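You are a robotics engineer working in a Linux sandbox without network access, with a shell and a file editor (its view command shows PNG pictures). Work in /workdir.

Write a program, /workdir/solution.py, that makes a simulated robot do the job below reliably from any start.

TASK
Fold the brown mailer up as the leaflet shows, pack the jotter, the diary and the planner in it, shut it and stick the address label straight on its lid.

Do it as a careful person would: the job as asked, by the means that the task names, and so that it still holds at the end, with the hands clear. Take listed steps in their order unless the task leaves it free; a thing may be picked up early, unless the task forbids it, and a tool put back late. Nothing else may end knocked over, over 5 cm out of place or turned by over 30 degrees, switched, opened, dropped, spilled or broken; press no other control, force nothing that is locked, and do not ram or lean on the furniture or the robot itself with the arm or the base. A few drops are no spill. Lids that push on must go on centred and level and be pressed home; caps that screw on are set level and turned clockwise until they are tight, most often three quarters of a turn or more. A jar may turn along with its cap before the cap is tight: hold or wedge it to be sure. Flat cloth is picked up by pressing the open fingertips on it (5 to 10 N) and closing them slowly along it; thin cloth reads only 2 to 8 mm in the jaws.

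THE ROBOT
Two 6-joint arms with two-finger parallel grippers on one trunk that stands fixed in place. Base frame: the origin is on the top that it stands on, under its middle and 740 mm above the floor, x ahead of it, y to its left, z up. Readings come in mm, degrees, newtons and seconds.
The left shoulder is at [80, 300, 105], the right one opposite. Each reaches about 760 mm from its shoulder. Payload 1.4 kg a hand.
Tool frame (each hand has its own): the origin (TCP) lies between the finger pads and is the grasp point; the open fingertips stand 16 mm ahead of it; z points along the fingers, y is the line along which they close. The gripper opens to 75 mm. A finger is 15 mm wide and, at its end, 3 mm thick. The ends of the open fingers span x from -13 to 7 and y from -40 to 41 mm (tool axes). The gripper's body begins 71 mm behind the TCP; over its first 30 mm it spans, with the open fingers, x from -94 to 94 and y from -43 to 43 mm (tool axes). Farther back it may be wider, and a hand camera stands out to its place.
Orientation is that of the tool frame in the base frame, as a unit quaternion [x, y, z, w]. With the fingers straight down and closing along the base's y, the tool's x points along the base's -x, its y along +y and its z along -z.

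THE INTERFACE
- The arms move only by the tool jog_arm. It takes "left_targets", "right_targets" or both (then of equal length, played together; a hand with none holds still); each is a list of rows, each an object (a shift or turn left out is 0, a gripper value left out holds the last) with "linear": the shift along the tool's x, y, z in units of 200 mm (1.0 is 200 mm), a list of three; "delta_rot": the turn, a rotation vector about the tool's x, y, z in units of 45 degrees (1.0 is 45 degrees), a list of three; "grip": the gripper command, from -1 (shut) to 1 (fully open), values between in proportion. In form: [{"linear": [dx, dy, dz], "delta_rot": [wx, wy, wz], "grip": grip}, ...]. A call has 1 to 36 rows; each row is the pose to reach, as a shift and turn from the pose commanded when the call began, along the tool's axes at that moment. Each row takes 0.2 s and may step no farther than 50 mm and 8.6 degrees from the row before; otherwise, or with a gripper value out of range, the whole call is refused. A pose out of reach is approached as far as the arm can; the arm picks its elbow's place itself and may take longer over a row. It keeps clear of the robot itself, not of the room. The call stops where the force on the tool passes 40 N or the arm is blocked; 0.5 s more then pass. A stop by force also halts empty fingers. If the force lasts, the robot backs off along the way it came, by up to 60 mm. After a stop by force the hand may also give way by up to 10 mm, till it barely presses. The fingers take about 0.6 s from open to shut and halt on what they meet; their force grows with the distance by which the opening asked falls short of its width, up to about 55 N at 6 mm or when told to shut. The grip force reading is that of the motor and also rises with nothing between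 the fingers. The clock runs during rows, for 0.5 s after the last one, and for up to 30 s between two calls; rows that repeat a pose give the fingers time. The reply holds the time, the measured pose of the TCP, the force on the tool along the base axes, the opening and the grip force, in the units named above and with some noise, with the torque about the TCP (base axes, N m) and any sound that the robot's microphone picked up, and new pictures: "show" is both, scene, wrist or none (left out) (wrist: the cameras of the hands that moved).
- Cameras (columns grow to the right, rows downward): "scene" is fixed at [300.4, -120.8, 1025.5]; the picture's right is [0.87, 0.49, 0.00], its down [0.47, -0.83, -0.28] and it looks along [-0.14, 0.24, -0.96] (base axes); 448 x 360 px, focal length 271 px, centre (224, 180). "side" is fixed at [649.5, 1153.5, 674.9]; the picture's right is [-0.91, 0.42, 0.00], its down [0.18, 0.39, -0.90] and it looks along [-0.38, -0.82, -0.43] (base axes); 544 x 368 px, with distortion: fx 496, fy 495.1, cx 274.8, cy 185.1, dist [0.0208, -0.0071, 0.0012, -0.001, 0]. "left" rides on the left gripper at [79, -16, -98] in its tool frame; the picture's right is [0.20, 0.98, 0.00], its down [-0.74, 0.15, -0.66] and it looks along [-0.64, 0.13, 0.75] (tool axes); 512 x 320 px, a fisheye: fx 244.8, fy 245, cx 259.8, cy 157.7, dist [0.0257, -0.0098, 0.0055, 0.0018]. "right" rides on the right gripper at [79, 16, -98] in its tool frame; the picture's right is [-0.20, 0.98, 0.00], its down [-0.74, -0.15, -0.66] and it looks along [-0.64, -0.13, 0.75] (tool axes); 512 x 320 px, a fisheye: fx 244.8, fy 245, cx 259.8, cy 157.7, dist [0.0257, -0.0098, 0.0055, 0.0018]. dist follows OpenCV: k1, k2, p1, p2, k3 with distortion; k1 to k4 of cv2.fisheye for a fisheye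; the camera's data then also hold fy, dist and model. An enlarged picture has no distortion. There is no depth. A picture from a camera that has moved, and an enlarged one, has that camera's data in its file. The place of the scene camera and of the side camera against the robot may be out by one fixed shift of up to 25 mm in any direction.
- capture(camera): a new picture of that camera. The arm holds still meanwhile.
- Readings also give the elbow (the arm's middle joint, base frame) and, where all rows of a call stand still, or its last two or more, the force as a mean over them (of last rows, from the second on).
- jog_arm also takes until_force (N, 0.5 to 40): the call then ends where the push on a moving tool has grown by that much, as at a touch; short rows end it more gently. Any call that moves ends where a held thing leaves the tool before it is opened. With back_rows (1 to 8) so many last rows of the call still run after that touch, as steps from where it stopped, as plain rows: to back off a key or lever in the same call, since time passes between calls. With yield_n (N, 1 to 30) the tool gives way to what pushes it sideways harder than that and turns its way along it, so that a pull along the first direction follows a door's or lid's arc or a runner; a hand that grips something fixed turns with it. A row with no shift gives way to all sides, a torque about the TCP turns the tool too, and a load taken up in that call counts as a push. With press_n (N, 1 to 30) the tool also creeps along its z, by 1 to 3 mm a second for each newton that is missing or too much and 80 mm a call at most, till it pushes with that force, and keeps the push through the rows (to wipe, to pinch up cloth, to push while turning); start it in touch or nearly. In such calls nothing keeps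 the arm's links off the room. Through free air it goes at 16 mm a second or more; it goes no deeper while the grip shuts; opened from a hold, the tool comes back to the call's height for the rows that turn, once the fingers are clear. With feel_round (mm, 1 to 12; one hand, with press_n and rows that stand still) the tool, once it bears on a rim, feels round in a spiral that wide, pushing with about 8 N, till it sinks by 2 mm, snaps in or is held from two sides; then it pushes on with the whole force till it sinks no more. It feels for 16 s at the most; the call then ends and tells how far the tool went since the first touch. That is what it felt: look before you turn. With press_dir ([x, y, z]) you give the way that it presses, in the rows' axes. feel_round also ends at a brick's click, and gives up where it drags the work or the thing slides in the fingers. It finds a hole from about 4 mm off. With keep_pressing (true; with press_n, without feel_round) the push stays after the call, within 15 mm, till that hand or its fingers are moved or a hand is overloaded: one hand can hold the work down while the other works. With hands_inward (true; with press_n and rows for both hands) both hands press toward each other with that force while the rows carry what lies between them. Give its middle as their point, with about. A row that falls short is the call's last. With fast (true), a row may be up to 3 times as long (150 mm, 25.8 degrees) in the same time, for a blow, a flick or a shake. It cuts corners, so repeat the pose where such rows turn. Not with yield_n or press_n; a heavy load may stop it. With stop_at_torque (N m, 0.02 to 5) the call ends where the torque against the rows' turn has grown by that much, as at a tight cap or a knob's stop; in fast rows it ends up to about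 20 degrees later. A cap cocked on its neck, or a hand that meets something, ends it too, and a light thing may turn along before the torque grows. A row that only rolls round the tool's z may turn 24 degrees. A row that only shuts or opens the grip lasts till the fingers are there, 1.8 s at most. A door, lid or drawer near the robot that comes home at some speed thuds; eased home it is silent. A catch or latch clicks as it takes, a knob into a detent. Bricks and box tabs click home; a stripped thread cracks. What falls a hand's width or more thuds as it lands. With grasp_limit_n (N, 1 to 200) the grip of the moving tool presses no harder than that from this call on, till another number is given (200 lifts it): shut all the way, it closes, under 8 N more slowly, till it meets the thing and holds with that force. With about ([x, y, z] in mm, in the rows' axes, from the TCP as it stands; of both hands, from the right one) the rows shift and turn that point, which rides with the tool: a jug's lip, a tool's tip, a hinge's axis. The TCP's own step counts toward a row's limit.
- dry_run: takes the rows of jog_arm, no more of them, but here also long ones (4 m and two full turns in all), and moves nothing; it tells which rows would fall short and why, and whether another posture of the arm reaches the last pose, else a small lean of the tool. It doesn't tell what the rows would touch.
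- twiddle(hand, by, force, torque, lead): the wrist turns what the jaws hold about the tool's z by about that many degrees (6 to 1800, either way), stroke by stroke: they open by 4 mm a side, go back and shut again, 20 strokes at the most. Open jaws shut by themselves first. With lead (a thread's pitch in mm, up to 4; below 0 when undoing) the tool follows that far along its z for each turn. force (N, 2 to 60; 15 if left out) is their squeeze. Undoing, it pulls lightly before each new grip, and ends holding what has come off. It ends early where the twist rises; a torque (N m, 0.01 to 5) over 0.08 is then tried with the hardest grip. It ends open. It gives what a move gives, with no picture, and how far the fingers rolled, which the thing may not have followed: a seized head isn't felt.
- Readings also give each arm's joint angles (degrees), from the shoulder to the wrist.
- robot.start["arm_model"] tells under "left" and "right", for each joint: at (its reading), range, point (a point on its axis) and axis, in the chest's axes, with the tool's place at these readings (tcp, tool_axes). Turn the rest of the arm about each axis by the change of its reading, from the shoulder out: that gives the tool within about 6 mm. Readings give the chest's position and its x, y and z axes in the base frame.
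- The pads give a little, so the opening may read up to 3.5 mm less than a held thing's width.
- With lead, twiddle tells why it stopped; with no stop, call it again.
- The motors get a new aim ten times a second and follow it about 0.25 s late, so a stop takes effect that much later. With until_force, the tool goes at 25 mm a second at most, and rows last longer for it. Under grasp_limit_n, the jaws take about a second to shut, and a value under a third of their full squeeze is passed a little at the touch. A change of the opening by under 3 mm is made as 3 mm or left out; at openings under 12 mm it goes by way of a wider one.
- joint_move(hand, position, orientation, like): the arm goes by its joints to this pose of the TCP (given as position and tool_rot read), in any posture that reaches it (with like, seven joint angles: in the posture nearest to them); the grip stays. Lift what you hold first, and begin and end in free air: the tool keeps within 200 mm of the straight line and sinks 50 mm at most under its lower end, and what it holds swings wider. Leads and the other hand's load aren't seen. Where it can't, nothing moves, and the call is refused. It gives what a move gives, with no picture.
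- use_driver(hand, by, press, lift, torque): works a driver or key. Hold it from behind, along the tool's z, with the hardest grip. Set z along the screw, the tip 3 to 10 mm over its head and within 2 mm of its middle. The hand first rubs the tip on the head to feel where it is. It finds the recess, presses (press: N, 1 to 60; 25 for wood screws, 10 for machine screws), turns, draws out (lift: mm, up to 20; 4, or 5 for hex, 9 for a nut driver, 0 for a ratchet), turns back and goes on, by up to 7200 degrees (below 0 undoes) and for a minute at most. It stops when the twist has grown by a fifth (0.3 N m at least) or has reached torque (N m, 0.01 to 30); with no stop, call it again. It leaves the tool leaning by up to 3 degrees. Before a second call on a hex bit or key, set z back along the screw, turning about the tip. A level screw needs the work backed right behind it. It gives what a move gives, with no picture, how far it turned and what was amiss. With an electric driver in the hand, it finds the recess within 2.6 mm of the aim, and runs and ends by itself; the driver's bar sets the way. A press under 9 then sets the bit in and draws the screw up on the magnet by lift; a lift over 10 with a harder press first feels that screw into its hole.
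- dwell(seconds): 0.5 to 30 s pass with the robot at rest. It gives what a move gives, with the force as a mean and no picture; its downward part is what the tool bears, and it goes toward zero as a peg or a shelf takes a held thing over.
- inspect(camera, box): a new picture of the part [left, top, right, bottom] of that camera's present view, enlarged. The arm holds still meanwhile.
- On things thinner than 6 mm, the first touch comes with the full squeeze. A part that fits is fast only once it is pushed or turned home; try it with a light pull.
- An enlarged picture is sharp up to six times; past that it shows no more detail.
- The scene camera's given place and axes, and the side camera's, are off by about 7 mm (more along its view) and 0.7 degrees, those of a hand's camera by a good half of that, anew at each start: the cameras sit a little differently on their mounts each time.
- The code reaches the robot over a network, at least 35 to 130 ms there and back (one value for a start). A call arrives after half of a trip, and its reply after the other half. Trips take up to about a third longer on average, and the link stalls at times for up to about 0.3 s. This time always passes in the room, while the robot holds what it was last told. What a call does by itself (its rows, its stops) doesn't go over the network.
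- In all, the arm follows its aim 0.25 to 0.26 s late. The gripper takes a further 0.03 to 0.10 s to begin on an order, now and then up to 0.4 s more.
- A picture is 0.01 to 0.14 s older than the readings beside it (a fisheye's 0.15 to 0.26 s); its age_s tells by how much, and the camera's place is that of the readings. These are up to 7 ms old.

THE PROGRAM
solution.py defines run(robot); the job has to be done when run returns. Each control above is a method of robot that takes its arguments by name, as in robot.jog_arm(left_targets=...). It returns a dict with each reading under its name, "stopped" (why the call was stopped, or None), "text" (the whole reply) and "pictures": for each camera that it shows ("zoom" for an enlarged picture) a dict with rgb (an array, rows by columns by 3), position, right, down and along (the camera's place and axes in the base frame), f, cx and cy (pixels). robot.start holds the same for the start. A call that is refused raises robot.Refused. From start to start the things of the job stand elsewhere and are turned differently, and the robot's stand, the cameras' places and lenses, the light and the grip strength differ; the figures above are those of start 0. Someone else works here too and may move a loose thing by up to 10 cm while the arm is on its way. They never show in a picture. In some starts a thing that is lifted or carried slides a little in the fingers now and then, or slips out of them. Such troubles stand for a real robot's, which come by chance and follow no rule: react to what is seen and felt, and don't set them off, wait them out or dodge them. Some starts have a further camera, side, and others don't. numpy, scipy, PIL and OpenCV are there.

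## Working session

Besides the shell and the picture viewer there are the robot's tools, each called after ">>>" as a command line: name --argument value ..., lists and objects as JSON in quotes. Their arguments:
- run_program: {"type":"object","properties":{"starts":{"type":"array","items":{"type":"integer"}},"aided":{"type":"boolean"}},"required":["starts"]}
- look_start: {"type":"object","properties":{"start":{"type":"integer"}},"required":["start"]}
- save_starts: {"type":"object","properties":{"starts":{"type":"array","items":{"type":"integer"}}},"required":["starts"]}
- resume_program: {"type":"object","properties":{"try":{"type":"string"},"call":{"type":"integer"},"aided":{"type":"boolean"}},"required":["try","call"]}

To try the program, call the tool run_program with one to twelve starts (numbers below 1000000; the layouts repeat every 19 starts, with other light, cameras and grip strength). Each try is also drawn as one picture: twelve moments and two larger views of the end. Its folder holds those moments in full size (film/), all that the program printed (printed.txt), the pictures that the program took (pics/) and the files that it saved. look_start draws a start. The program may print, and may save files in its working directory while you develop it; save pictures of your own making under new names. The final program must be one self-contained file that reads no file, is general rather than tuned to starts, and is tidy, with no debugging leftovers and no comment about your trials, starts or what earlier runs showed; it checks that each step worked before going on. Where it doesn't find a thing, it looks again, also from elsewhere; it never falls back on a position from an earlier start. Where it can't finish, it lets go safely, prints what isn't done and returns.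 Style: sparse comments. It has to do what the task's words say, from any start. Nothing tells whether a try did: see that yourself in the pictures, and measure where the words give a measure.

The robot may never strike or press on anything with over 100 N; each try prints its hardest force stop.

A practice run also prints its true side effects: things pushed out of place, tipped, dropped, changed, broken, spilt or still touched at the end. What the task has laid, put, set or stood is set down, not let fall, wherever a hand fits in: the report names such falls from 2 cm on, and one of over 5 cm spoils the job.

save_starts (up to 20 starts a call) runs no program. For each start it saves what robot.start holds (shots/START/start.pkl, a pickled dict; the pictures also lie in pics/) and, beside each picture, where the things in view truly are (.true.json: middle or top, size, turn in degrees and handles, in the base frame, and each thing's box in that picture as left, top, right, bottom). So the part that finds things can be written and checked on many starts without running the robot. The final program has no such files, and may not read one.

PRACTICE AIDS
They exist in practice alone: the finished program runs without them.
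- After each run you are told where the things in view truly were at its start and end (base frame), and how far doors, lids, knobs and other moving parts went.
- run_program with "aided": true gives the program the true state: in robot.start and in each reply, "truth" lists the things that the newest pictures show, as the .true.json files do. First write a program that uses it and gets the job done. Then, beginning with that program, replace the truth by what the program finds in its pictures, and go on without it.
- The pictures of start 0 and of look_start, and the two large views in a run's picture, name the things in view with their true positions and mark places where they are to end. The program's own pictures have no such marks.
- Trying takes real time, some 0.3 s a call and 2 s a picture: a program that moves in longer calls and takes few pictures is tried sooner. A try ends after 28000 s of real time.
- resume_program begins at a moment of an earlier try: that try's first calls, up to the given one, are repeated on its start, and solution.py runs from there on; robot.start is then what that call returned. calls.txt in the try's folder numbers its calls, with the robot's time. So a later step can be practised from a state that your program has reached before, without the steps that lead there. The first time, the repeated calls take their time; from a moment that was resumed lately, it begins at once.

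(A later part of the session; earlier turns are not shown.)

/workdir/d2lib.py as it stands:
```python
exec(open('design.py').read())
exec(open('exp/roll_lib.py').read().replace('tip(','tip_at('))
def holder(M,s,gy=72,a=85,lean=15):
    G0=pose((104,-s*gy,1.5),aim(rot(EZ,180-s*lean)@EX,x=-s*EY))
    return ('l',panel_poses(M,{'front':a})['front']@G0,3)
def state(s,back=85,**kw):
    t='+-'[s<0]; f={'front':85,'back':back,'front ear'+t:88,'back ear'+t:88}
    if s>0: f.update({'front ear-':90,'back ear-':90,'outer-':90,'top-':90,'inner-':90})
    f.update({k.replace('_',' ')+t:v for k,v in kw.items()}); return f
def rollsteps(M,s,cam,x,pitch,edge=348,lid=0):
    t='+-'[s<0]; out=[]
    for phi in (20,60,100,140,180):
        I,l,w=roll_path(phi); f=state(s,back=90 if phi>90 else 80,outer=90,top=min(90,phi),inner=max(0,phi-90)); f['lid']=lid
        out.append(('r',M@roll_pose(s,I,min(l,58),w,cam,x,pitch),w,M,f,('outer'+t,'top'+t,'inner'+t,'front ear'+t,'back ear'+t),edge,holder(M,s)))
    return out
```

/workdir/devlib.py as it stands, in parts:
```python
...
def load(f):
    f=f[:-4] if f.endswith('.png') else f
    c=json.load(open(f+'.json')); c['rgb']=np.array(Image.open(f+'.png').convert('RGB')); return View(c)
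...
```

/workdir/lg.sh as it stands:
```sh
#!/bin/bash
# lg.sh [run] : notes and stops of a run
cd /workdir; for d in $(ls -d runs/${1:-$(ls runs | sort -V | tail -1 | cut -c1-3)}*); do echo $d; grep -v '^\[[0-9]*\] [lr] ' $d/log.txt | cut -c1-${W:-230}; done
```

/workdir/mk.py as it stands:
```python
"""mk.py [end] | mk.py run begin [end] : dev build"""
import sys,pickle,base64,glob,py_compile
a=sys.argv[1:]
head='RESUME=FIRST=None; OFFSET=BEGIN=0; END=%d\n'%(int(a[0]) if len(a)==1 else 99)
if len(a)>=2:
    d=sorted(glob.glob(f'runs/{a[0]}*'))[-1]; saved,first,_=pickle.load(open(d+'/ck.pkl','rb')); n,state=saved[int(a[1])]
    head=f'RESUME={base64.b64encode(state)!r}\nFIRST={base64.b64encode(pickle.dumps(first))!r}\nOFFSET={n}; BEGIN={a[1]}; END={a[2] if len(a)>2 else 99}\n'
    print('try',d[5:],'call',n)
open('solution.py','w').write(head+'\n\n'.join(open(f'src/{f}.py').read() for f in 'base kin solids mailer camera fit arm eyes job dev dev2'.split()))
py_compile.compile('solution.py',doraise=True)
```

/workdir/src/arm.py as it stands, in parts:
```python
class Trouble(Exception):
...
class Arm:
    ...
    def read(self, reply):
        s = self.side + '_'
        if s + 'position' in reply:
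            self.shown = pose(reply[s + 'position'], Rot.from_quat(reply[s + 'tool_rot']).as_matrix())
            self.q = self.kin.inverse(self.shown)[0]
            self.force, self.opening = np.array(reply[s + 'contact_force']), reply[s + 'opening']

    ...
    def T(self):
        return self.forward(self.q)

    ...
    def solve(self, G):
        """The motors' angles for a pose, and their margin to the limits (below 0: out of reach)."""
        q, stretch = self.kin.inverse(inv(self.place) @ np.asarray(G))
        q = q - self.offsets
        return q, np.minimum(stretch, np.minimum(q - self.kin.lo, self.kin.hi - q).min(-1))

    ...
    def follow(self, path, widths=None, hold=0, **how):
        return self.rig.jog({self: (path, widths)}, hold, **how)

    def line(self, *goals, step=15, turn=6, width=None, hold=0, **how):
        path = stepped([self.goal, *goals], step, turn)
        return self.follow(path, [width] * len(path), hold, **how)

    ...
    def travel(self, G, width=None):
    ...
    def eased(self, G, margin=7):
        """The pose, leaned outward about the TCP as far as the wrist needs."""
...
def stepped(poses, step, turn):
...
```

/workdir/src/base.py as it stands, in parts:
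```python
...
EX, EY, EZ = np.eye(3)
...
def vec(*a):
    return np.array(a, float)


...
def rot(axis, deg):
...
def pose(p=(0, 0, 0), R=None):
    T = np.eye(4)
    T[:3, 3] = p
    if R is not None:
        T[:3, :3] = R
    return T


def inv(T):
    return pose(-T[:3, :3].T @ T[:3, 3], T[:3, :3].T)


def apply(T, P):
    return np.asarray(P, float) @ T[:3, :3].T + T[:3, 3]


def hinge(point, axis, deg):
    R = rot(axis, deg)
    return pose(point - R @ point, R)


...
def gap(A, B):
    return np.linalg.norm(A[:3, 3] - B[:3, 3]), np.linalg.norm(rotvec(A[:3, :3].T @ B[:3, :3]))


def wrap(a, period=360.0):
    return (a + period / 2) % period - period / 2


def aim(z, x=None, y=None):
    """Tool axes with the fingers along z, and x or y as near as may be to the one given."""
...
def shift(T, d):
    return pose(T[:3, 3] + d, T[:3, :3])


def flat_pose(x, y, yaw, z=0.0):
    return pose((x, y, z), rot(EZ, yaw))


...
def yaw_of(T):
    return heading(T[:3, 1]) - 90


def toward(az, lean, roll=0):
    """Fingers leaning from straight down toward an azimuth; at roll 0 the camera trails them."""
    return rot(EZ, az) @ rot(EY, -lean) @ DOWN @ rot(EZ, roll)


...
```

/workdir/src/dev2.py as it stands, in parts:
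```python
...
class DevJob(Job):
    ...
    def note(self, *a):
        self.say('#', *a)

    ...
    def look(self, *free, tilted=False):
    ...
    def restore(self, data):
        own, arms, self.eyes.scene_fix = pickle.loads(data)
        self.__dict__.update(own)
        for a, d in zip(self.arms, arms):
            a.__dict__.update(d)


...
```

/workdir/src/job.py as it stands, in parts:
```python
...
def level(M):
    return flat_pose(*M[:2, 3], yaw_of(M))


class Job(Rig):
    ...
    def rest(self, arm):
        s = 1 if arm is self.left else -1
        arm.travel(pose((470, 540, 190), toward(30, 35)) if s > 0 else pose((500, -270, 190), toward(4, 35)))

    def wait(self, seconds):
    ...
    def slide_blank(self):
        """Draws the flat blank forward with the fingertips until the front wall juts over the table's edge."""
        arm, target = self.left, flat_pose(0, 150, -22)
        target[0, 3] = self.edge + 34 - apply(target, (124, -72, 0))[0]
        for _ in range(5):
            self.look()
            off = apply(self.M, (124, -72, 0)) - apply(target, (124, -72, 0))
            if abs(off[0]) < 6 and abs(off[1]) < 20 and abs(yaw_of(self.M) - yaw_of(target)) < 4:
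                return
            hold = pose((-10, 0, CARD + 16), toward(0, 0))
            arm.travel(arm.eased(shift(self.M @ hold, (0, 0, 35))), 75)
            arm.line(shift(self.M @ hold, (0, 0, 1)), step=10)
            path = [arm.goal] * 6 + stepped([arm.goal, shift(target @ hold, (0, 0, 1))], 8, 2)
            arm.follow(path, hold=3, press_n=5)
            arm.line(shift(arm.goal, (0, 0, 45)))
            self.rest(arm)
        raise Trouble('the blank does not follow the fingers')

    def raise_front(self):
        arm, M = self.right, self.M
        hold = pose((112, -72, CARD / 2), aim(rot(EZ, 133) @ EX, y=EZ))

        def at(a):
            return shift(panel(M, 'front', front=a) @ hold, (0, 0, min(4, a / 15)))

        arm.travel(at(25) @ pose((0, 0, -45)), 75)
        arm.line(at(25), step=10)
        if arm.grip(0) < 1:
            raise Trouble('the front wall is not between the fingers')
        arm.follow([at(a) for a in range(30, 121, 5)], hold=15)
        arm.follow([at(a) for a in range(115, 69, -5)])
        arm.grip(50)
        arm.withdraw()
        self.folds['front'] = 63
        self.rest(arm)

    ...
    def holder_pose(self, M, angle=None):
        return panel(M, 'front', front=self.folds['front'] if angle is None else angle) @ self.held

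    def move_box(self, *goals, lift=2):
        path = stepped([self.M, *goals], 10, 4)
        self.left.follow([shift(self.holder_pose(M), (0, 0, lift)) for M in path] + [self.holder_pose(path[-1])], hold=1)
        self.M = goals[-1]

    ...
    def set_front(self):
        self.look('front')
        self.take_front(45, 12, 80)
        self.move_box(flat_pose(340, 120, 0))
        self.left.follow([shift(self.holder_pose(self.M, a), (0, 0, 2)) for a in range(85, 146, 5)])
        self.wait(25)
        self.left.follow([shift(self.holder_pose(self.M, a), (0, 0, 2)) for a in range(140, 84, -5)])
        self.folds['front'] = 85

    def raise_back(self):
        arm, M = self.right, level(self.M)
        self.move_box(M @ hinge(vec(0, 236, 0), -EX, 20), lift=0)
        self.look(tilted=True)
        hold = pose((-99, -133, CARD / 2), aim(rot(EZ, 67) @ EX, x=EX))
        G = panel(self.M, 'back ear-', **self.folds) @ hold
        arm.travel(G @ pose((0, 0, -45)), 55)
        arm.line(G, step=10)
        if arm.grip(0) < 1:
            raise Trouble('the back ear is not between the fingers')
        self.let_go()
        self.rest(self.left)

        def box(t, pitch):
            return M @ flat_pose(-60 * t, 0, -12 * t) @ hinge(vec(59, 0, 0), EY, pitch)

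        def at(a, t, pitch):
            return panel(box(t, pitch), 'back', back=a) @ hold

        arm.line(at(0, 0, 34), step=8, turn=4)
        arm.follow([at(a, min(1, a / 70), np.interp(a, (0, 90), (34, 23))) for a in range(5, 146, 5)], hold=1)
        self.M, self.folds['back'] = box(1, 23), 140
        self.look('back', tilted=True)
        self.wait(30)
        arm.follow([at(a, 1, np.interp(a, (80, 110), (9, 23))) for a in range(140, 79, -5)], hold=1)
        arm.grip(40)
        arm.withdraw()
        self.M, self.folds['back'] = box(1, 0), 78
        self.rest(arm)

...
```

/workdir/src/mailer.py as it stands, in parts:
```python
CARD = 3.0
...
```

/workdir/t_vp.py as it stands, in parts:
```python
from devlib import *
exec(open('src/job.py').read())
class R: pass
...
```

```bash
cd /workdir && python3 - <<'E'
s=open('mk.py').read()
s=s.replace("a=sys.argv[1:]\n","a=[x for x in sys.argv[1:] if not x.endswith('.py')]; extra=''.join('\\n\\n'+open(x).read() for x in sys.argv[1:] if x.endswith('.py'))\n")
s=s.replace("dev dev2'.split()))","dev dev2'.split())+extra)")
open('mk.py','w').write(s)
E
cat > exp/s1.py <<'E'
def slide_blank(self):
    arm = self.left
    self.look()
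    for k, (az, w, n, d, step, lean) in enumerate([(0, 75, 3, 1, 8, 0), (0, 75, 10, -1, 8, 0), (90, 75, 5, 1, 8, 0), (0, 0, 5, -1, 8, 0), (0, 75, 5, 1, 2, 0), (0, 75, 5, -1, 8, 6), (0, 75, 5, 1, 8, 6), (90, 0, 5, -1, 8, 0), (0, 75, 1.5, 1, 8, 0)]):
        G = pose((self.M[0, 3] + 30, 160, CARD + 17), rot(EY, -lean) @ toward(0, 0, az))
        arm.travel(shift(G, (0, 0, 25)), w)
        arm.line(G, step=10)
        arm.follow([G] * 6, press_n=n)
        a, M0 = arm.T, self.M
        G = pose((*G[:2, 3], arm.T[2, 3]), G[:3, :3])
        arm.follow([G] * 2 + stepped([G, shift(G, (d * 60, 0, 0))], step, 2), hold=2, press_n=n)
        b, F = arm.T, arm.force
        arm.line(shift(arm.T, (0, 0, 25)))
        self.look()
        self.note('RES', (az, w, n, d, step, lean), 'hand', (b - a)[:2, 3], 'blank', (self.M - M0)[:2, 3], F, gap(a, b)[1])
DevJob.slide_blank = slide_blank
E
python3 mk.py 027 2 3 exp/s1.py
```

```text
try 027_start1 call 79
```

>>> resume_program --try "027_start1" --call 79 --aided true

```text
start 1: the program ran to its end; ended at 272 s after 59 calls; force stops 0; side effects: none; picture: runs/028_start1/film.png
truly, at the start (base frame, mm): brown mailer middle [240.0, 153.0, 2.0], turned 84.0 degrees; jotter middle [303.0, -129.0, 8.0], turned 105.0 degrees; brown mailer inside top [236.0, 154.0, 3.0], turned 84.0 degrees; diary middle [193.0, -196.0, 8.0], turned 93.0 degrees; planner middle [83.0, -112.0, 8.0], turned 106.0 degrees; address label middle [217.0, 475.0, 75.0], turned 107.0 degrees; brown mailer right front ear middle [341.0, 265.0, 2.0], turned to -0.0 degrees (shut 90.0, open 0.0); spare roller middle [258.0, -350.0, 17.0], turned 90.0 degrees; brown mailer right wall top middle [256.0, 319.0, 2.0], turned to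 0.0 degrees (shut 90.0, open 0.0); brown mailer right outer wall middle [253.0, 284.0, 2.0], turned to -0.0 degrees (shut 90.0, open 0.0); brown mailer right inner wall middle [259.0, 354.0, 2.0], turned to 0.0 degrees (shut 90.0, open 0.0); brown mailer front wall middle [331.0, 144.0, 2.0], turned to 0.0 degrees (shut 90.0, open 0.0); brown mailer right back ear middle [162.0, 283.0, 2.0], turned to 0.0 degrees (shut 90.0, open 0.0); nylon spacer middle [198.0, -500.0, 122.0], turned 90.0 degrees; rubber roller middle [198.0, -500.0, 145.0], turned 90.0 degrees; worn roller middle [198.0, -500.0, 99.0], turned 90.0 degrees
truly, at the end (base frame, mm): brown mailer middle [252.0, 157.0, 2.0], turned 85.0 degrees; jotter middle [336.0, -486.0, 8.0], turned 90.0 degrees; brown mailer inside top [248.0, 158.0, 3.0], turned 85.0 degrees; diary middle [338.0, -403.0, 8.0], turned 90.0 degrees; planner middle [338.0, -316.0, 8.0], turned 89.0 degrees; address label middle [217.0, 475.0, 75.0], turned 107.0 degrees; brown mailer front wall middle [343.0, 149.0, 2.0], turned to 0.0 degrees (shut 90.0, open 0.0); brown mailer right front ear middle [352.0, 270.0, 2.0], turned to 0.1 degrees (shut 90.0, open 0.0); brown mailer left front ear middle [331.0, 29.0, 2.0], turned to 0.1 degrees (shut 90.0, open 0.0); brown mailer right outer wall middle [263.0, 288.0, 2.0], turned to 0.0 degrees (shut 90.0, open 0.0); brown mailer left outer wall middle [240.0, 27.0, 2.0], turned to 0.0 degrees (shut 90.0, open 0.0); brown mailer back wall middle [160.0, 165.0, 2.0], turned to -0.0 degrees (shut 90.0, open 0.0); brown mailer right wall top middle [266.0, 324.0, 2.0], turned to 0.0 degrees (shut 90.0, open 0.0); brown mailer left wall top middle [237.0, -9.0, 2.0], turned to 0.0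 degrees (shut 90.0, open 0.0); brown mailer right back ear middle [173.0, 286.0, 2.0], turned to 0.1 degrees (shut 90.0, open 0.0); brown mailer left back ear middle [151.0, 45.0, 2.0], turned to 0.2 degrees (shut 90.0, open 0.0)
truly, parts that move: brown mailer right front ear turns from 90 (shut) to 0 (open) degrees: -0 at the start, -0 to 0.1 on the way, 0.1 at the end; brown mailer right wall top turns from 90 (shut) to 0 (open) degrees: 0 at the start, 0 to 0 on the way, 0 at the end; brown mailer right outer wall turns from 90 (shut) to 0 (open) degrees: -0 at the start, -0 to 0.1 on the way, 0 at the end; brown mailer right inner wall turns from 90 (shut) to 0 (open) degrees: 0 at the start, 0 to 0 on the way, 0 at the end; brown mailer front wall turns from 90 (shut) to 0 (open) degrees: 0 at the start, 0 to 0.1 on the way, 0 at the end; brown mailer right back ear turns from 90 (shut) to 0 (open) degrees: 0 at the start, 0 to 0.1 on the way, 0.1 at the end; brown mailer left inner wall turns from 90 (shut) to 0 (open) degrees: 0 at the start, 0 to 0 on the way, 0 at the end; brown mailer left wall top turns from 90 (shut) to 0 (open) degrees: 0 at the start, 0 to 0 on the way, 0 at the end
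```

```bash
cd /workdir && ./lg.sh | grep -v '# look'
```

```text
runs/028_start1
[79] #### stage 2 slide_blank
[86] # RES (0, 75, 3, 1, 8, 0) hand [49.8, 1.3] blank [19.6, 0.7] [-4.5, 1.5, 4.2] 2.1
[92] # RES (0, 75, 10, -1, 8, 0) hand [-42.3, -1.4] blank [-31.7, 0.6] [4.7, 0.0, 8.1] 4.6
[98] # RES (90, 75, 5, 1, 8, 0) hand [50.5, 4.5] blank [41.7, 3.6] [-3.8, 0.0, 5.8] 2.4
[105] # RES (0, 0, 5, -1, 8, 0) hand [-54.6, -0.4] blank [-28.7, -1.2] [5.4, 0.5, 6.8] 1.4
[112] # RES (0, 75, 5, 1, 2, 0) hand [40.4, 2.6] blank [28.0, 0.2] [-3.7, 0.0, 7.7] 5.2
[118] # RES (0, 75, 5, -1, 8, 6) hand [-39.1, -2.3] blank [-26.0, 0.5] [4.4, 0.6, 8.8] 5.5
[124] # RES (0, 75, 5, 1, 8, 6) hand [48.3, 1.3] blank [20.0, 0.1] [-4.3, 0.9, 5.6] 2.8
[131] # RES (90, 0, 5, -1, 8, 0) hand [-44.9, -2.6] blank [-30.3, -0.5] [4.8, -0.4, 6.2] 3.9
[138] # RES (0, 75, 1.5, 1, 8, 0) hand [52.5, 1.2] blank [19.3, -0.0] [-3.5, 1.5, 3.6] 1.4
```

```bash
cd /workdir && python3 - <<'E'
s=open('src/job.py').read()
a=s.index("        for _ in range(5):\n            self.look()")
b=s.index("        raise Trouble('the blank does not follow")
s=s[:a]+"""        for _ in range(14):
            self.look()
            off, turn = (target - self.M)[:3] @ (124, -72, 0, 1), yaw_of(target) - yaw_of(self.M)
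            if abs(off[0]) < 5 and abs(off[1]) < 20 and abs(turn) < 4:
                return self.rest(arm)
            way = (target - self.M)[:3, 3] * (1, 1 if abs(off[1]) > 8 or abs(turn) > 4 else 0, 0)
            way, twist = (way if abs(turn) > 4 else off * (1, abs(off[1]) > 15, 0)), np.clip(2 * turn, -70, 70) * (abs(turn) > 3)
            far = np.linalg.norm(way)
            way *= (min(1.2 * far, 110) + min(18, 5 * far)) / (far + 0.01)
            G = pose(apply(self.M, (-15, 0, CARD + 17)), toward(0, 0, 90) if twist >= 0 else toward(0, 0, 60))
            arm.travel(arm.eased(shift(G, (0, 0, 30))), 75)
            arm.line(G, step=10)
            end = pose(G[:3, 3] + way, rot(EZ, twist) @ G[:3, :3])
            arm.follow([G] * 5 + stepped([G, end], 8, 3), hold=2, press_n=11)
            arm.told = arm.shown
            arm.line(shift(arm.T, (0, 0, 35)))
"""+s[b:]
open('src/job.py','w').write(s)
E
python3 mk.py 027 2 6
```

```text
try 027_start1 call 79
```

>>> resume_program --try "027_start1" --call 79 --aided true

```text
start 1: the program ran to its end; ended at 286 s after 72 calls; force stops 0; side effects: none; picture: runs/029_start1/film.png
truly, at the start (base frame, mm): brown mailer middle [240.0, 153.0, 2.0], turned 84.0 degrees; jotter middle [303.0, -129.0, 8.0], turned 105.0 degrees; brown mailer inside top [236.0, 154.0, 3.0], turned 84.0 degrees; diary middle [193.0, -196.0, 8.0], turned 93.0 degrees; planner middle [83.0, -112.0, 8.0], turned 106.0 degrees; address label middle [217.0, 475.0, 75.0], turned 107.0 degrees; brown mailer right front ear middle [341.0, 265.0, 2.0], turned to -0.0 degrees (shut 90.0, open 0.0); spare roller middle [258.0, -350.0, 17.0], turned 90.0 degrees; brown mailer right wall top middle [256.0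, 319.0, 2.0], turned to 0.0 degrees (shut 90.0, open 0.0); brown mailer right outer wall middle [253.0, 284.0, 2.0], turned to -0.0 degrees (shut 90.0, open 0.0); brown mailer right inner wall middle [259.0, 354.0, 2.0], turned to 0.0 degrees (shut 90.0, open 0.0); brown mailer front wall middle [331.0, 144.0, 2.0], turned to 0.0 degrees (shut 90.0, open 0.0); brown mailer right back ear middle [162.0, 283.0, 2.0], turned to 0.0 degrees (shut 90.0, open 0.0); nylon spacer middle [198.0, -500.0, 122.0], turned 90.0 degrees; rubber roller middle [198.0, -500.0, 145.0], turned 90.0 degrees; worn roller middle [198.0, -500.0, 99.0], turned 90.0 degrees
truly, at the end (base frame, mm): brown mailer middle [343.0, 144.0, 2.0], turned 79.0 degrees; jotter middle [336.0, -486.0, 8.0], turned 90.0 degrees; brown mailer inside top [339.0, 145.0, 3.0], turned 79.0 degrees; diary middle [338.0, -403.0, 8.0], turned 90.0 degrees; planner middle [338.0, -316.0, 8.0], turned 89.0 degrees; address label middle [217.0, 475.0, 75.0], turned 107.0 degrees; brown mailer back wall middle [253.0, 162.0, 2.0], turned to 0.0 degrees (shut 90.0, open 0.0); brown mailer front wall middle [432.0, 126.0, 2.0], turned to 0.2 degrees (shut 90.0, open 0.0); brown mailer left outer wall middle [317.0, 16.0, 2.0], turned to 0.0 degrees (shut 90.0, open 0.0); brown mailer left back ear middle [231.0, 43.0, 2.0], turned to 0.0 degrees (shut 90.0, open 0.0); brown mailer right outer wall middle [368.0, 273.0, 2.0], turned to 0.0 degrees (shut 90.0, open 0.0); brown mailer left front ear middle [408.0, 8.0, 2.0], turned to 0.0 degrees (shut 90.0, open 0.0); brown mailer left wall top middle [310.0, -20.0, 2.0], turned to -0.0 degrees (shut 90.0, open 0.0); brown mailer right back ear middle [278.0, 281.0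, 2.0], turned to 0.0 degrees (shut 90.0, open 0.0); brown mailer right front ear middle [455.0, 246.0, 2.0], turned to 0.0 degrees (shut 90.0, open 0.0); brown mailer lid middle [165.0, 179.0, 2.0], turned to -0.0 degrees (shut 90.0, open 0.0)
truly, parts that move: brown mailer right front ear turns from 90 (shut) to 0 (open) degrees: -0 at the start, -0 to -0 on the way, 0 at the end; brown mailer right wall top turns from 90 (shut) to 0 (open) degrees: 0 at the start, 0 to 0 on the way, 0 at the end; brown mailer right outer wall turns from 90 (shut) to 0 (open) degrees: -0 at the start, -0 to 0.1 on the way, 0 at the end; brown mailer right inner wall turns from 90 (shut) to 0 (open) degrees: 0 at the start, 0 to 0 on the way, 0 at the end; brown mailer front wall turns from 90 (shut) to 0 (open) degrees: 0 at the start, 0 to 0.2 on the way, 0.2 at the end; brown mailer right back ear turns from 90 (shut) to 0 (open) degrees: 0 at the start, 0 to 0 on the way, 0 at the end; brown mailer left front ear turns from 90 (shut) to 0 (open) degrees: -0 at the start, -0 to -0 on the way, 0 at the end; brown mailer left inner wall turns from 90 (shut) to 0 (open) degrees: 0 at the start, 0 to 0 on the way, 0 at the end
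EXC
```

```bash
cd /workdir && ./lg.sh
```

```text
runs/029_start1
[79] #### stage 2 slide_blank
[80] # look 81 was (239,160,0) -5 t0,0 is (239,161,0) -5 t0,-0 
[85] # look 86 was (239,161,0) -5 t0,-0 is (321,149,0) -8 t-0,0 
[91] # look 92 was (321,149,0) -8 t-0,0 is (344,145,0) -10 t-0,0 
[96] # look 97 was (344,145,0) -10 t-0,0 is (343,153,0) -10 t0,0 
[101] # look 102 was (343,153,0) -10 t0,0 is (342,153,0) -10 t-0,0 
[106] # look 107 was (342,153,0) -10 t-0,0 is (342,153,0) -10 t-0,0 
[111] # look 112 was (342,153,0) -10 t-0,0 is (342,153,0) -10 t-0,0 
[117] # look 118 was (342,153,0) -10 t-0,0 is (342,153,0) -10 t-0,0 
[122] # look 123 was (342,153,0) -10 t-0,0 is (342,153,0) -10 t-0,0 
[127] # look 128 was (342,153,0) -10 t-0,0 is (342,153,0) -10 t-0,0 
[132] # look 133 was (342,153,0) -10 t-0,0 is (342,153,0) -10 t-0,0 
[137] # look 138 was (342,153,0) -10 t-0,0 is (342,153,0) -10 t-0,0 
[142] # look 143 was (342,153,0) -10 t-0,0 is (342,153,0) -10 t-0,0 
[147] # look 148 was (342,153,0) -10 t-0,0 is (342,153,0) -10 t-0,0 
[151] # Traceback (most recent call last):
  File "solution.py", line 1255, in run
    step(*args)
    ~~~~^^^^^^^
  File "solution.py", line 917, in slide_blank
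    raise Trouble('the blank does not follow the fingers')
<run_path>.Trouble: the blank does not follow the fingers
```

```bash
cd /workdir && sed -n '3,26p' runs/029*/log.txt | cut -c1-200
```

```text
[81] l 178.4 [224, 161, 50] e [1, -1, 0] 0 F [2, -1, 0] o 74.9 
[82] l 179.8 [224, 163, 22] e [0, 0, 1] 0 F [0, 0, 1] o 74.9 
[83] l 184.9 [329, 165, 18] e [-22, 16, -3] 7 F [-7, 2, 12] o 74.4 
[84] l 186.1 [349, 150, 45] e [20, -15, -8] 6 F [2, -1, -1] o 74.9 
[85] # look 86 was (239,161,0) -5 t0,-0 is (321,149,0) -8 t-0,0 
[86] l 188.3 [305, 152, 48] e [-1, 2, -2] 0 F [-1, 1, 0] o 74.9 
[87] l 189.3 [306, 152, 50] e [-1, 1, 0] 0 F [-1, 1, 0] o 74.9 
[88] l 190.7 [306, 151, 22] e [0, 0, 2] 0 F [0, 2, 1] o 74.9 
[89] l 194.6 [325, 167, 17] e [-24, 13, -3] 6 F [-6, 0, 15] o 74.4 
[90] l 195.8 [344, 154, 43] e [19, -13, -10] 6 F [0, 0, -1] o 74.9 
[91] # look 92 was (321,149,0) -8 t-0,0 is (344,145,0) -10 t-0,0 
[92] l 197.6 [331, 147, 51] e [2, 0, 0] 0 F [-3, 3, -1] o 74.9 
[93] l 199.0 [330, 148, 22] e [1, 1, 2] 0 F [-1, 0, 2] o 74.9 
[94] l 202.8 [328, 153, 15] e [7, -17, -5] 5 F [-1, -4, 10] o 74.9 
[95] l 203.9 [323, 168, 49] e [-4, 14, -2] 5 F [4, -2, 1] o 74.9 
[96] # look 97 was (344,145,0) -10 t-0,0 is (343,153,0) -10 t0,0 
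[97] l 205.8 [328, 156, 50] e [0, 1, 0] 0 F [4, -3, 0] o 74.9 
[98] l 207.1 [328, 156, 20] e [0, 0, 0] 0 F [1, 0, 1] o 74.9 
[99] l 210.7 [329, 139, 15] e [5, 2, -5] 2 F [2, 0, 11] o 74.6 
[100] l 211.8 [322, 138, 45] e [-6, -1, -5] 2 F [0, 1, -2] o 74.9 
[101] # look 102 was (343,153,0) -10 t0,0 is (342,153,0) -10 t-0,0 
[102] l 213.3 [329, 155, 50] e [2, -1, 0] 0 F [-3, 3, -1] o 74.9 
[103] l 214.7 [329, 155, 22] e [2, -1, 1] 0 F [-1, 1, 2] o 74.9 
[104] l 218.3 [332, 139, 14] e [3, 1, -6] 1 F [3, -2, 13] o 74.9 
```

```bash
cd /workdir && python3 - <<'E'
s=open('src/job.py').read()
a=s.index("    def slide_blank(self):")
b=s.index("    def raise_front(self):")
s=s[:a]+'''    def stroke(self, arm, path, width, force):
        """Moves the fingertips along the table, pressing."""
        arm.travel(arm.eased(shift(path[0], (0, 0, 30))), width)
        arm.line(path[0], step=10)
        arm.follow([path[0]] * 5 + stepped(path, 8, 3), hold=2, press_n=force)
        arm.told = arm.shown
        arm.line(arm.eased(shift(arm.T, (0, 0, 35))))

    def slide_blank(self):
        """Turns the flat blank by its edge and draws it forward until the front wall juts over the table's edge."""
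        for _ in range(16):
            self.look()
            M, turn = self.M, wrap(-22 - yaw_of(self.M))
            side = -np.sign(turn)
            if abs(turn) > 5:
                way = vec(self.edge - 25 - apply(M, (68, -205, 0))[0], 150 - M[1, 3], 0)
            else:
                way = vec(self.edge + 34, 37, 0) - apply(M, (124, -72, 0))
            if abs(turn) > 5 and -15 < way[0] < 60 and abs(way[1]) < 80:
                path, turn = [pose(apply(M, (side * 68, -205, 17)), toward(60, 0))], np.clip(turn, -24, 24)
                for t in np.linspace(0, 1, 8):
                    path.append(shift(path[-1], -side * (16 + abs(turn) / 0.18) / 8 * rot(EZ, t * turn) @ M[:3, 0]))
                self.rest(self.left)
                self.stroke(self.right, path, 0, 2)
                self.rest(self.right)
            elif abs(way[0]) > 5 or abs(way[1]) > 20:
                way[1] *= abs(way[1]) > 12
                far = np.linalg.norm(way)
                G = pose(apply(M, (-15, 0, CARD + 17)), toward(0, 0, 90))
                self.stroke(self.left, [G, shift(G, way / far * (min(1.15 * far, 120) + min(19, 10 + far)))], 75, 11)
            else:
                return self.rest(self.left)
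        raise Trouble('the blank does not follow the fingers')

'''+s[b:]
s=s.replace("""        s = 1 if arm is self.left else -1
        arm.travel(pose((470, 540, 190), toward(30, 35)) if s > 0 else pose((500, -270, 190), toward(4, 35)))
""","""        G = pose((470, 540, 190), toward(30, 35)) if arm is self.left else pose((500, -270, 190), toward(4, 35))
        if gap(arm.T, G)[0] > 25:
            arm.travel(G)
""")
open('src/job.py','w').write(s)
E
python3 mk.py 027 2 6
```

```text
try 027_start1 call 79
```

>>> resume_program --try "027_start1" --call 79 --aided true

```text
start 1: the program ran to its end; ended at 307 s after 46 calls; force stops 0; side effects: order front is still touched; picture: runs/030_start1/film.png
truly, at the start (base frame, mm): brown mailer middle [240.0, 153.0, 2.0], turned 84.0 degrees; jotter middle [303.0, -129.0, 8.0], turned 105.0 degrees; brown mailer inside top [236.0, 154.0, 3.0], turned 84.0 degrees; diary middle [193.0, -196.0, 8.0], turned 93.0 degrees; planner middle [83.0, -112.0, 8.0], turned 106.0 degrees; address label middle [217.0, 475.0, 75.0], turned 107.0 degrees; brown mailer right front ear middle [341.0, 265.0, 2.0], turned to -0.0 degrees (shut 90.0, open 0.0); spare roller middle [258.0, -350.0, 17.0], turned 90.0 degrees; brown mailer right wall top middle [256.0, 319.0, 2.0], turned to 0.0 degrees (shut 90.0, open 0.0); brown mailer right outer wall middle [253.0, 284.0, 2.0], turned to -0.0 degrees (shut 90.0, open 0.0); brown mailer right inner wall middle [259.0, 354.0, 2.0], turned to 0.0 degrees (shut 90.0, open 0.0); brown mailer front wall middle [331.0, 144.0, 2.0], turned to 0.0 degrees (shut 90.0, open 0.0); brown mailer right back ear middle [162.0, 283.0, 2.0], turned to 0.0 degrees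 (shut 90.0, open 0.0); nylon spacer middle [198.0, -500.0, 122.0], turned 90.0 degrees; rubber roller middle [198.0, -500.0, 145.0], turned 90.0 degrees; worn roller middle [198.0, -500.0, 99.0], turned 90.0 degrees
truly, at the end (base frame, mm): brown mailer middle [341.0, 124.0, 70.0], turned 90.0 degrees; jotter middle [336.0, -486.0, 8.0], turned 90.0 degrees; brown mailer inside top [337.0, 125.0, 71.0], turned 90.0 degrees; diary middle [338.0, -403.0, 8.0], turned 90.0 degrees; planner middle [338.0, -316.0, 8.0], turned 89.0 degrees; address label middle [217.0, 475.0, 75.0], turned 107.0 degrees; brown mailer front wall middle [403.0, 136.0, 106.0], turned to 79.1 degrees (shut 90.0, open 0.0); brown mailer right outer wall middle [341.0, 248.0, 28.0], turned to 2.2 degrees (shut 90.0, open 0.0); brown mailer right wall top middle [341.0, 283.0, 18.0], turned to 4.0 degrees (shut 90.0, open 0.0); brown mailer left front ear middle [403.0, 22.0, 145.0], turned to -1.1 degrees (shut 90.0, open 0.0); brown mailer right inner wall middle [341.0, 317.0, 12.0], turned to 3.5 degrees (shut 90.0, open 0.0); brown mailer back wall middle [250.0, 121.0, 61.0], turned to -0.2 degrees (shut 90.0, open 0.0); brown mailer right back ear middle [252.0, 236.0, 22.0], turned to 0.8 degrees (shut 90.0, open 0.0); brown mailer left outer wall middle [341.0, 1.0, 113.0], turned to 0.0 degrees (shut 90.0, open 0.0); brown mailer left wall top middle [341.0, -33.0, 125.0], turned to 0.1 degrees (shut 90.0, open 0.0); brown mailer left back ear middle [251.0, 7.0, 102.0], turned to 1.2 degrees (shut 90.0, open 0.0)
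truly, parts that move: brown mailer right front ear turns from 90 (shut) to 0 (open) degrees: -0 at the start, -11.7 to -0 on the way, -0.8 at the end; brown mailer right wall top turns from 90 (shut) to 0 (open) degrees: 0 at the start, 0 to 4 on the way, 4 at the end; brown mailer right outer wall turns from 90 (shut) to 0 (open) degrees: -0 at the start, -0 to 2.2 on the way, 2.2 at the end; brown mailer right inner wall turns from 90 (shut) to 0 (open) degrees: 0 at the start, 0 to 3.5 on the way, 3.5 at the end; brown mailer front wall turns from 90 (shut) to 0 (open) degrees: 0 at the start, 0 to 141.9 on the way, 79.1 at the end; brown mailer right back ear turns from 90 (shut) to 0 (open) degrees: 0 at the start, 0 to 0.8 on the way, 0.8 at the end; brown mailer left front ear turns from 90 (shut) to 0 (open) degrees: -0 at the start, -11.7 to -0 on the way, -1.1 at the end; brown mailer left inner wall turns from 90 (shut) to 0 (open) degrees: 0 at the start, 0 to 0.1 on the way, 0.1 at the end
EXC
```

```bash
cd /workdir && ./lg.sh
```

```text
runs/030_start1
[79] #### stage 2 slide_blank
[80] # look 81 was (239,160,0) -5 t0,0 is (239,161,0) -5 t0,-0 
[85] # look 86 was (239,161,0) -5 t0,-0 is (312,169,0) -4 t-0,0 
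[94] # look 95 was (312,169,0) -4 t-0,0 is (271,187,0) -20 t0,0 
[99] # look 100 was (271,187,0) -20 t0,0 is (332,160,0) -21 t0,0 
[104] # look 105 was (332,160,0) -21 t0,0 is (344,163,0) -21 t-0,0 
[105] #### stage 3 raise_front
[114] #### stage 4 set_front
[115] # look 116 was (344,163,0) -21 t-0,0 is (345,167,1) -20 t-0,-0 
[123] #### stage 5 raise_back
[125] # look 126 was (340,134,81) 0 t-20,0 is (340,132,69) 0 t-19,-6 i+=4 t+=4 o+=2 f=79
[125] # Traceback (most recent call last):
  File "solution.py", line 1268, in run
    step(*args)
    ~~~~^^^^^^^
  File "solution.py", line 991, in raise_back
    arm.travel(G @ pose((0, 0, -45)), 55)
    ~~~~~~~~~~^^^^^^^^^^^^^^^^^^^^^^^^^^^
  File "solution.py", line 631, in travel
    raise Trouble(f'out of reach for the {self.side} arm')
<run_path>.Trouble: out of reach for the right arm
```

```bash
cd /workdir && sed -n '/stage 3/,$p' runs/030*/log.txt | cut -c1-170 | head -24; cat >> devlib.py <<'E'
def job_at(run, stage):
    """A job restored from a checkpoint, with no robot."""
    g=globals()
    for f in ('job','dev','dev2'): exec(open(f'/workdir/src/{f}.py').read(), g)
    d=sorted(glob.glob(f'/workdir/runs/{run}*'))[-1]; saved,first,shots=pickle.load(open(d+'/ck.pkl','rb'))
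    for p in first['pictures'].values(): p['rgb']=cv2.imdecode(p['rgb'],1)
    class R: start=first; say=print
    j=DevJob(R()); j.restore(saved[stage][1]); j.shots=shots; j.dir=d
    return j
E
python3 - <<'E'
from devlib import *
j=job_at('030',5); s=j.shots[-1]; arm=j.right
for M in (s['before'][0],s['M']):
  for az in (67,75,85):
    hold = pose((-99, -133, CARD / 2), aim(rot(EZ, az) @ EX, x=EX))
    G=M@hold
    print(az,G[:3,3],G[:3,2]*100,[arm.solve(G@pose((0,0,-d))) for d in (0,45)])
print(arm.kin.lo,arm.kin.hi)
E
sed -n 1,200p d3.py | head -40
```

```text
[105] #### stage 3 raise_front
[106] r 238.0 [500, -271, 190] e [0, -1, 0] 0 F [2, 1, 1] o 74.9 
[107] r 242.2 [435, 16, 38] e [2, -2, -1] 1 F [1, -1, 1] o 74.9 
[108] r 243.8 [420, 57, 23] e [2, -1, -3] 0 F [2, -1, 0] o 74.9 
[109] r 244.9 [418, 58, 26] e [0, -1, 0] 2 F [1, 0, 1] o 2.4 
[110] r 252.3 [353, 90, 56] e [4, 6, 4] 2 F [-1, 0, 5] o 2.4 
[111] r 254.8 [395, 71, 60] e [5, 3, 4] 2 F [-3, -2, 2] o 2.4 
[112] r 255.8 [391, 68, 55] e [1, -1, 0] 0 F [-2, -1, 0] o 50.4 
[113] r 257.1 [390, 30, 85] e [1, -1, -3] 0 F [2, 2, 0] o 50.4 
[114] r 260.3 [498, -270, 191] e [-2, 0, 1] 0 F [1, 1, -1] o 50.4 
[114] #### stage 4 set_front
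[115] # look 116 was (344,163,0) -21 t-0,0 is (345,167,1) -20 t-0,-0 
[116] l 261.4 [469, 540, 188] e [-1, 0, -2] 0 F [2, 2, 2] o 60.0 
[117] l 267.7 [449, 190, 98] e [1, 0, 0] 0 F [5, -1, 0] o 60.0 
[118] l 269.5 [437, 182, 47] e [3, 0, 1] 0 F [-5, 2, 0] o 60.0 
[119] l 270.6 [433, 183, 48] e [-2, 1, 3] 1 F [-2, 1, 1] o 2.4 
[120] l 272.7 [406, 167, 48] e [0, 2, 3] 1 F [5, 1, 6] o 2.4 
[121] l 275.9 [368, 164, 36] e [6, -1, 7] 1 F [-3, 1, 9] o 2.4 
[123] l 304.4 [407, 166, 50] e [4, 1, 1] 1 F [-4, 1, 1] o 2.2 
[123] #### stage 5 raise_back
[124] l 307.1 [405, 195, 106] e [2, 2, -3] 1 F [1, 0, -1] o 2.2 
[125] # look 126 was (340,134,81) 0 t-20,0 is (340,132,69) 0 t-19,-6 i+=4 t+=4 o+=2 f=79
[125] # Traceback (most recent call last):
  File "solution.py", line 1268, in run
67 [241.    9.8 127.6] [ 39.1  86.5 -31.5] [(array([ 67.5, -24.9, 163.7, -32.6,  90.9, -92.4]), np.float64(11.266356569464136)), (array([ 68.1, -45.4, 166.9, -15.2,  91.5, -92.2]), np.float64(8.107904824458615))]
75 [241.    9.8 127.6] [ 25.9  90.8 -33. ] [(array([ 60.2, -27.1, 163.1, -28.3,  76.1, -94.9]), np.float64(11.91704414493151)), (array([ 56.2, -46.5, 165.4, -11. ,  72.3, -96.3]), np.float64(9.553109178738737))]
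85 [241.    9.8 127.6] [  8.7  93.6 -34.1] [(array([ 51.2, -26.4, 160.6, -23. ,  57.9, -99.3]), np.float64(14.41939890859777)), (array([  42.6,  -41.4,  161.6,   -6.5,   50.1, -103.7]), np.float64(13.449696689453589))]
67 [242.5   3.1 105.1] [ 38.2  88.4 -26.9] [(array([ 65.3, -16. , 171. , -51.5,  87.9, -98.1]), np.float64(4.027608978397154)), (array([ 65. , -41.7, 176. , -30.8,  87.6, -98.2]), np.float64(-0.9729437032500527))]
75 [242.5   3.1 105.1] [ 25.   92.2 -29.6] [(array([  57.7,  -19.7,  169.8,  -44.4,   72.9, -100.6]), np.float64(5.157238835142238)), (array([  52.5,  -43.5,  173.6,  -23.8,   67.9, -102.3]), np.float64(1.4349517644573098))]
85 [242.5   3.1 105.1] [  7.9  94.4 -32.2] [(array([  48.7,  -20.6,  166.4,  -35.3,   54.9, -105.5]), np.float64(8.616045156652916)), (array([  39. ,  -38. ,  168.1,  -16.4,   46.1, -110.6]), np.float64(6.935283290071538))]
[-148.  -88.    2.  -88.    2. -118.] [173. 118. 175.  88. 178. 118.]
exec(open('d2lib.py').read())
def earsteps(M,s,end,az0,az1,lean,roll,edge=348):
    t='+-'[s<0]; out=[]; name=end+' ear'+t
    for a in (-25,20,80,140):
      for back in (75,88):
        f=state(s,back=back); f[name]=max(a,0); other=('back' if end=='front' else 'front')+' ear'+t; f[other]=0 if end=='back' else 85
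        R=toward(-s*np.interp(a,(0,140),(az0,az1)),lean,roll)
        T=panel_poses(M,{**f,name:a})[name]; G=tip_at(apply(T,((92 if end=='front' else -92),s*133,-4)),M[:3,:3]@R)
        out.append(('r',G,0,M,f,(name,),edge,holder(M,s)))
        if end=='front': break
    return out
for s,M in ((-1,flat_pose(260,150,-30)),(1,flat_pose(275,150,170))):
  for end in ('back','front'):
    res=[]
    for (az0,az1),lean,roll in itertools.product(((90,90),(105,105),(90,120),(75,75),(90,60)),(35,50,62),(-90,-45,0,45,90)):
        w=worst(earsteps(M,s,end,az0,az1,lean,roll)); res.append((min(w[0]-4,w[1]),az0,az1,lean,roll,w))
    print(s,end)
    for r in sorted(res,key=lambda r:-r[0])[:5]: print('  ',r)
```

View /workdir/runs/030_start1/film.png

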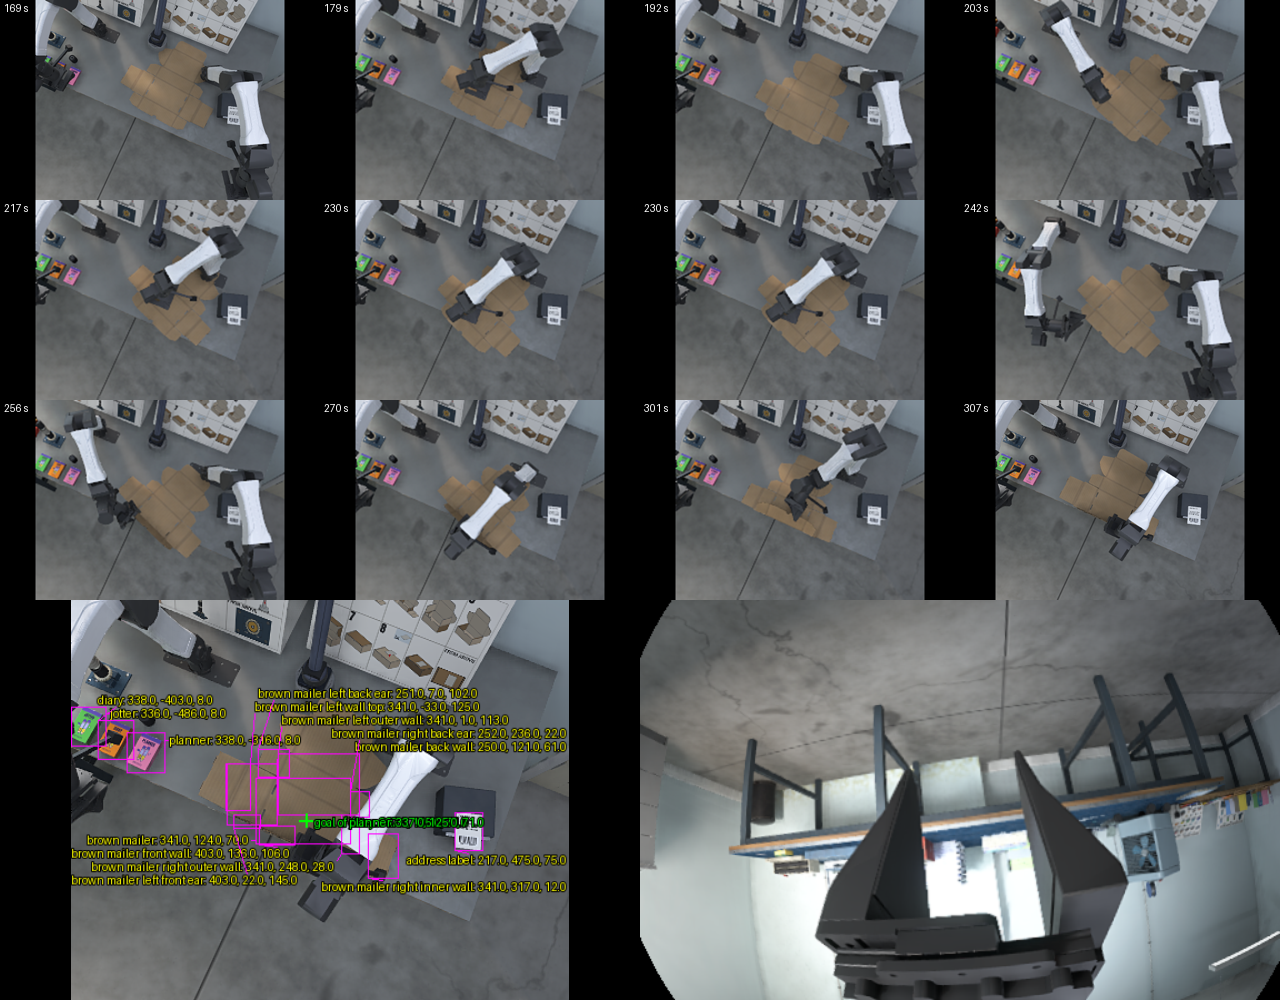

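```bash
cd /workdir && python3 - <<'E'
s=open('src/job.py').read()
s=s.replace("""    def move_box(self, *goals, lift=2):
        path = stepped([self.M, *goals], 10, 4)
        self.left.follow([shift(self.holder_pose(M), (0, 0, lift)) for M in path] + [self.holder_pose(path[-1])], hold=1)
""","""    def move_box(self, *goals, lift=2):
        path, hand = stepped([self.M, *goals], 10, 4), inv(self.M) @ self.left.goal
        self.left.follow([shift(M @ hand, (0, 0, lift)) for M in path] + [path[-1] @ hand], hold=1)
""")
s=s.replace("""        self.left.follow([shift(self.holder_pose(self.M, a), (0, 0, 2)) for a in range(140, 84, -5)])
        self.folds['front'] = 85
""","""        self.left.follow([self.holder_pose(self.M, a) for a in range(140, 79, -5)])
        self.folds['front'] = 80
""")
s=s.replace("""        arm, M = self.right, level(self.M)
        self.move_box(M @ hinge(vec(0, 236, 0), -EX, 20), lift=0)
        self.look(tilted=True)
""","""        arm, M = self.right, flat_pose(340, 120, 0)
        for _ in range(2):
            self.move_box(M @ hinge(vec(0, 236, 0), -EX, 20) @ hinge(vec(59, 0, 0), EY, 2), lift=0)
            self.look('front', tilted=True)
""")
open('src/job.py','w').write(s)
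E
python3 mk.py 030 4 7
```

```text
try 030_start1 call 114
```

>>> resume_program --try "030_start1" --call 114 --aided true

```text
start 1: the program ran to its end; ended at 309 s after 14 calls; force stops 0; side effects: order front is still touched; picture: runs/031_start1/film.png
truly, at the start (base frame, mm): brown mailer middle [240.0, 153.0, 2.0], turned 84.0 degrees; jotter middle [303.0, -129.0, 8.0], turned 105.0 degrees; brown mailer inside top [236.0, 154.0, 3.0], turned 84.0 degrees; diary middle [193.0, -196.0, 8.0], turned 93.0 degrees; planner middle [83.0, -112.0, 8.0], turned 106.0 degrees; address label middle [217.0, 475.0, 75.0], turned 107.0 degrees; brown mailer right front ear middle [341.0, 265.0, 2.0], turned to -0.0 degrees (shut 90.0, open 0.0); spare roller middle [258.0, -350.0, 17.0], turned 90.0 degrees; brown mailer right wall top middle [256.0, 319.0, 2.0], turned to 0.0 degrees (shut 90.0, open 0.0); brown mailer right outer wall middle [253.0, 284.0, 2.0], turned to -0.0 degrees (shut 90.0, open 0.0); brown mailer right inner wall middle [259.0, 354.0, 2.0], turned to 0.0 degrees (shut 90.0, open 0.0); brown mailer front wall middle [331.0, 144.0, 2.0], turned to 0.0 degrees (shut 90.0, open 0.0); brown mailer right back ear middle [162.0, 283.0, 2.0], turned to 0.0 degrees (shut 90.0, open 0.0); nylon spacer middle [198.0, -500.0, 122.0], turned 90.0 degrees; rubber roller middle [198.0, -500.0, 145.0], turned 90.0 degrees; worn roller middle [198.0, -500.0, 99.0], turned 90.0 degrees
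truly, at the end (base frame, mm): brown mailer middle [342.0, 123.0, 73.0], turned 90.0 degrees; jotter middle [336.0, -486.0, 8.0], turned 90.0 degrees; brown mailer inside top [338.0, 124.0, 74.0], turned 90.0 degrees; diary middle [338.0, -403.0, 8.0], turned 90.0 degrees; planner middle [338.0, -316.0, 8.0], turned 89.0 degrees; address label middle [217.0, 475.0, 75.0], turned 107.0 degrees; brown mailer front wall middle [408.0, 135.0, 108.0], turned to 72.0 degrees (shut 90.0, open 0.0); brown mailer right outer wall middle [343.0, 247.0, 30.0], turned to 2.1 degrees (shut 90.0, open 0.0); brown mailer right wall top middle [343.0, 281.0, 19.0], turned to 3.6 degrees (shut 90.0, open 0.0); brown mailer left front ear middle [407.0, 21.0, 148.0], turned to -1.1 degrees (shut 90.0, open 0.0); brown mailer right inner wall middle [343.0, 316.0, 12.0], turned to 3.1 degrees (shut 90.0, open 0.0); brown mailer back wall middle [251.0, 121.0, 65.0], turned to -0.4 degrees (shut 90.0, open 0.0); brown mailer right back ear middle [253.0, 235.0, 25.0], turned to 1.0 degrees (shut 90.0, open 0.0); brown mailer left outer wall middle [341.0, 0.0, 118.0], turned to 0.1 degrees (shut 90.0, open 0.0); brown mailer left wall top middle [341.0, -34.0, 130.0], turned to 0.1 degrees (shut 90.0, open 0.0); brown mailer left back ear middle [251.0, 7.0, 107.0], turned to 1.2 degrees (shut 90.0, open 0.0)
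truly, parts that move: brown mailer right front ear turns from 90 (shut) to 0 (open) degrees: -0 at the start, -12.1 to -0 on the way, -0.6 at the end; brown mailer right wall top turns from 90 (shut) to 0 (open) degrees: 0 at the start, 0 to 3.6 on the way, 3.6 at the end; brown mailer right outer wall turns from 90 (shut) to 0 (open) degrees: -0 at the start, -0 to 2.2 on the way, 2.1 at the end; brown mailer right inner wall turns from 90 (shut) to 0 (open) degrees: 0 at the start, 0 to 3.1 on the way, 3.1 at the end; brown mailer front wall turns from 90 (shut) to 0 (open) degrees: 0 at the start, 0 to 142.1 on the way, 72 at the end; brown mailer right back ear turns from 90 (shut) to 0 (open) degrees: 0 at the start, 0 to 1 on the way, 1 at the end; brown mailer left front ear turns from 90 (shut) to 0 (open) degrees: -0 at the start, -12.1 to -0 on the way, -1.1 at the end; brown mailer left inner wall turns from 90 (shut) to 0 (open) degrees: 0 at the start, 0 to 0.1 on the way, 0.1 at the end
EXC
```

```bash
cd /workdir && sed -n '/stage 5/,$p' runs/031*/log.txt | cut -c1-200
```

```text
[123] #### stage 5 raise_back
[124] l 307.4 [411, 194, 106] e [2, 2, -2] 1 F [-2, 0, 0] o 2.2 
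[125] # look 126 was (340,135,83) 0 t-20,2 is (341,131,70) 0 t-20,-5 i+=3 t+=4 o+=2 f=73
[126] ! 308.2 [411, 194, 107] e [-2, 1, -6] 6 F [-6, 0, -2] o 2.2 {'left hand out of rea': 'row 1 (row 1: joint 4 at its end (1 is at the shoulder); short by 3.0 mm and 2.0 degrees)'}
[127] # look 128 was (340,135,83) 0 t-20,2 is (341,131,72) 0 t-20,-5 i+=3 t+=4 o+=2 f=72
[128] r 309.1 [498, -270, 193] e [-2, 0, 3] 0 F [-2, 0, -2] o 55.2 
[128] # , in raise_back
    arm.travel(G @ pose((0, 0, -45)), 55)
    ~~~~~~~~~~^^^^^^^^^^^^^^^^^^^^^^^^^^^
  File "solution.py", line 635, in travel
    way = self.route(self.q, q1, self.rig.solids(), self.opening)
  File "solution.py", line 617, in route
    return self.route(q0, q1, solids, opening, 10)
           ~~~~~~~~~~^^^^^^^^^^^^^^^^^^^^^^^^^^^^^
  File "solution.py", line 619, in route
    raise Trouble(f'no free way for the {self.side} arm')
<run_path>.Trouble: no free way for the right arm
```

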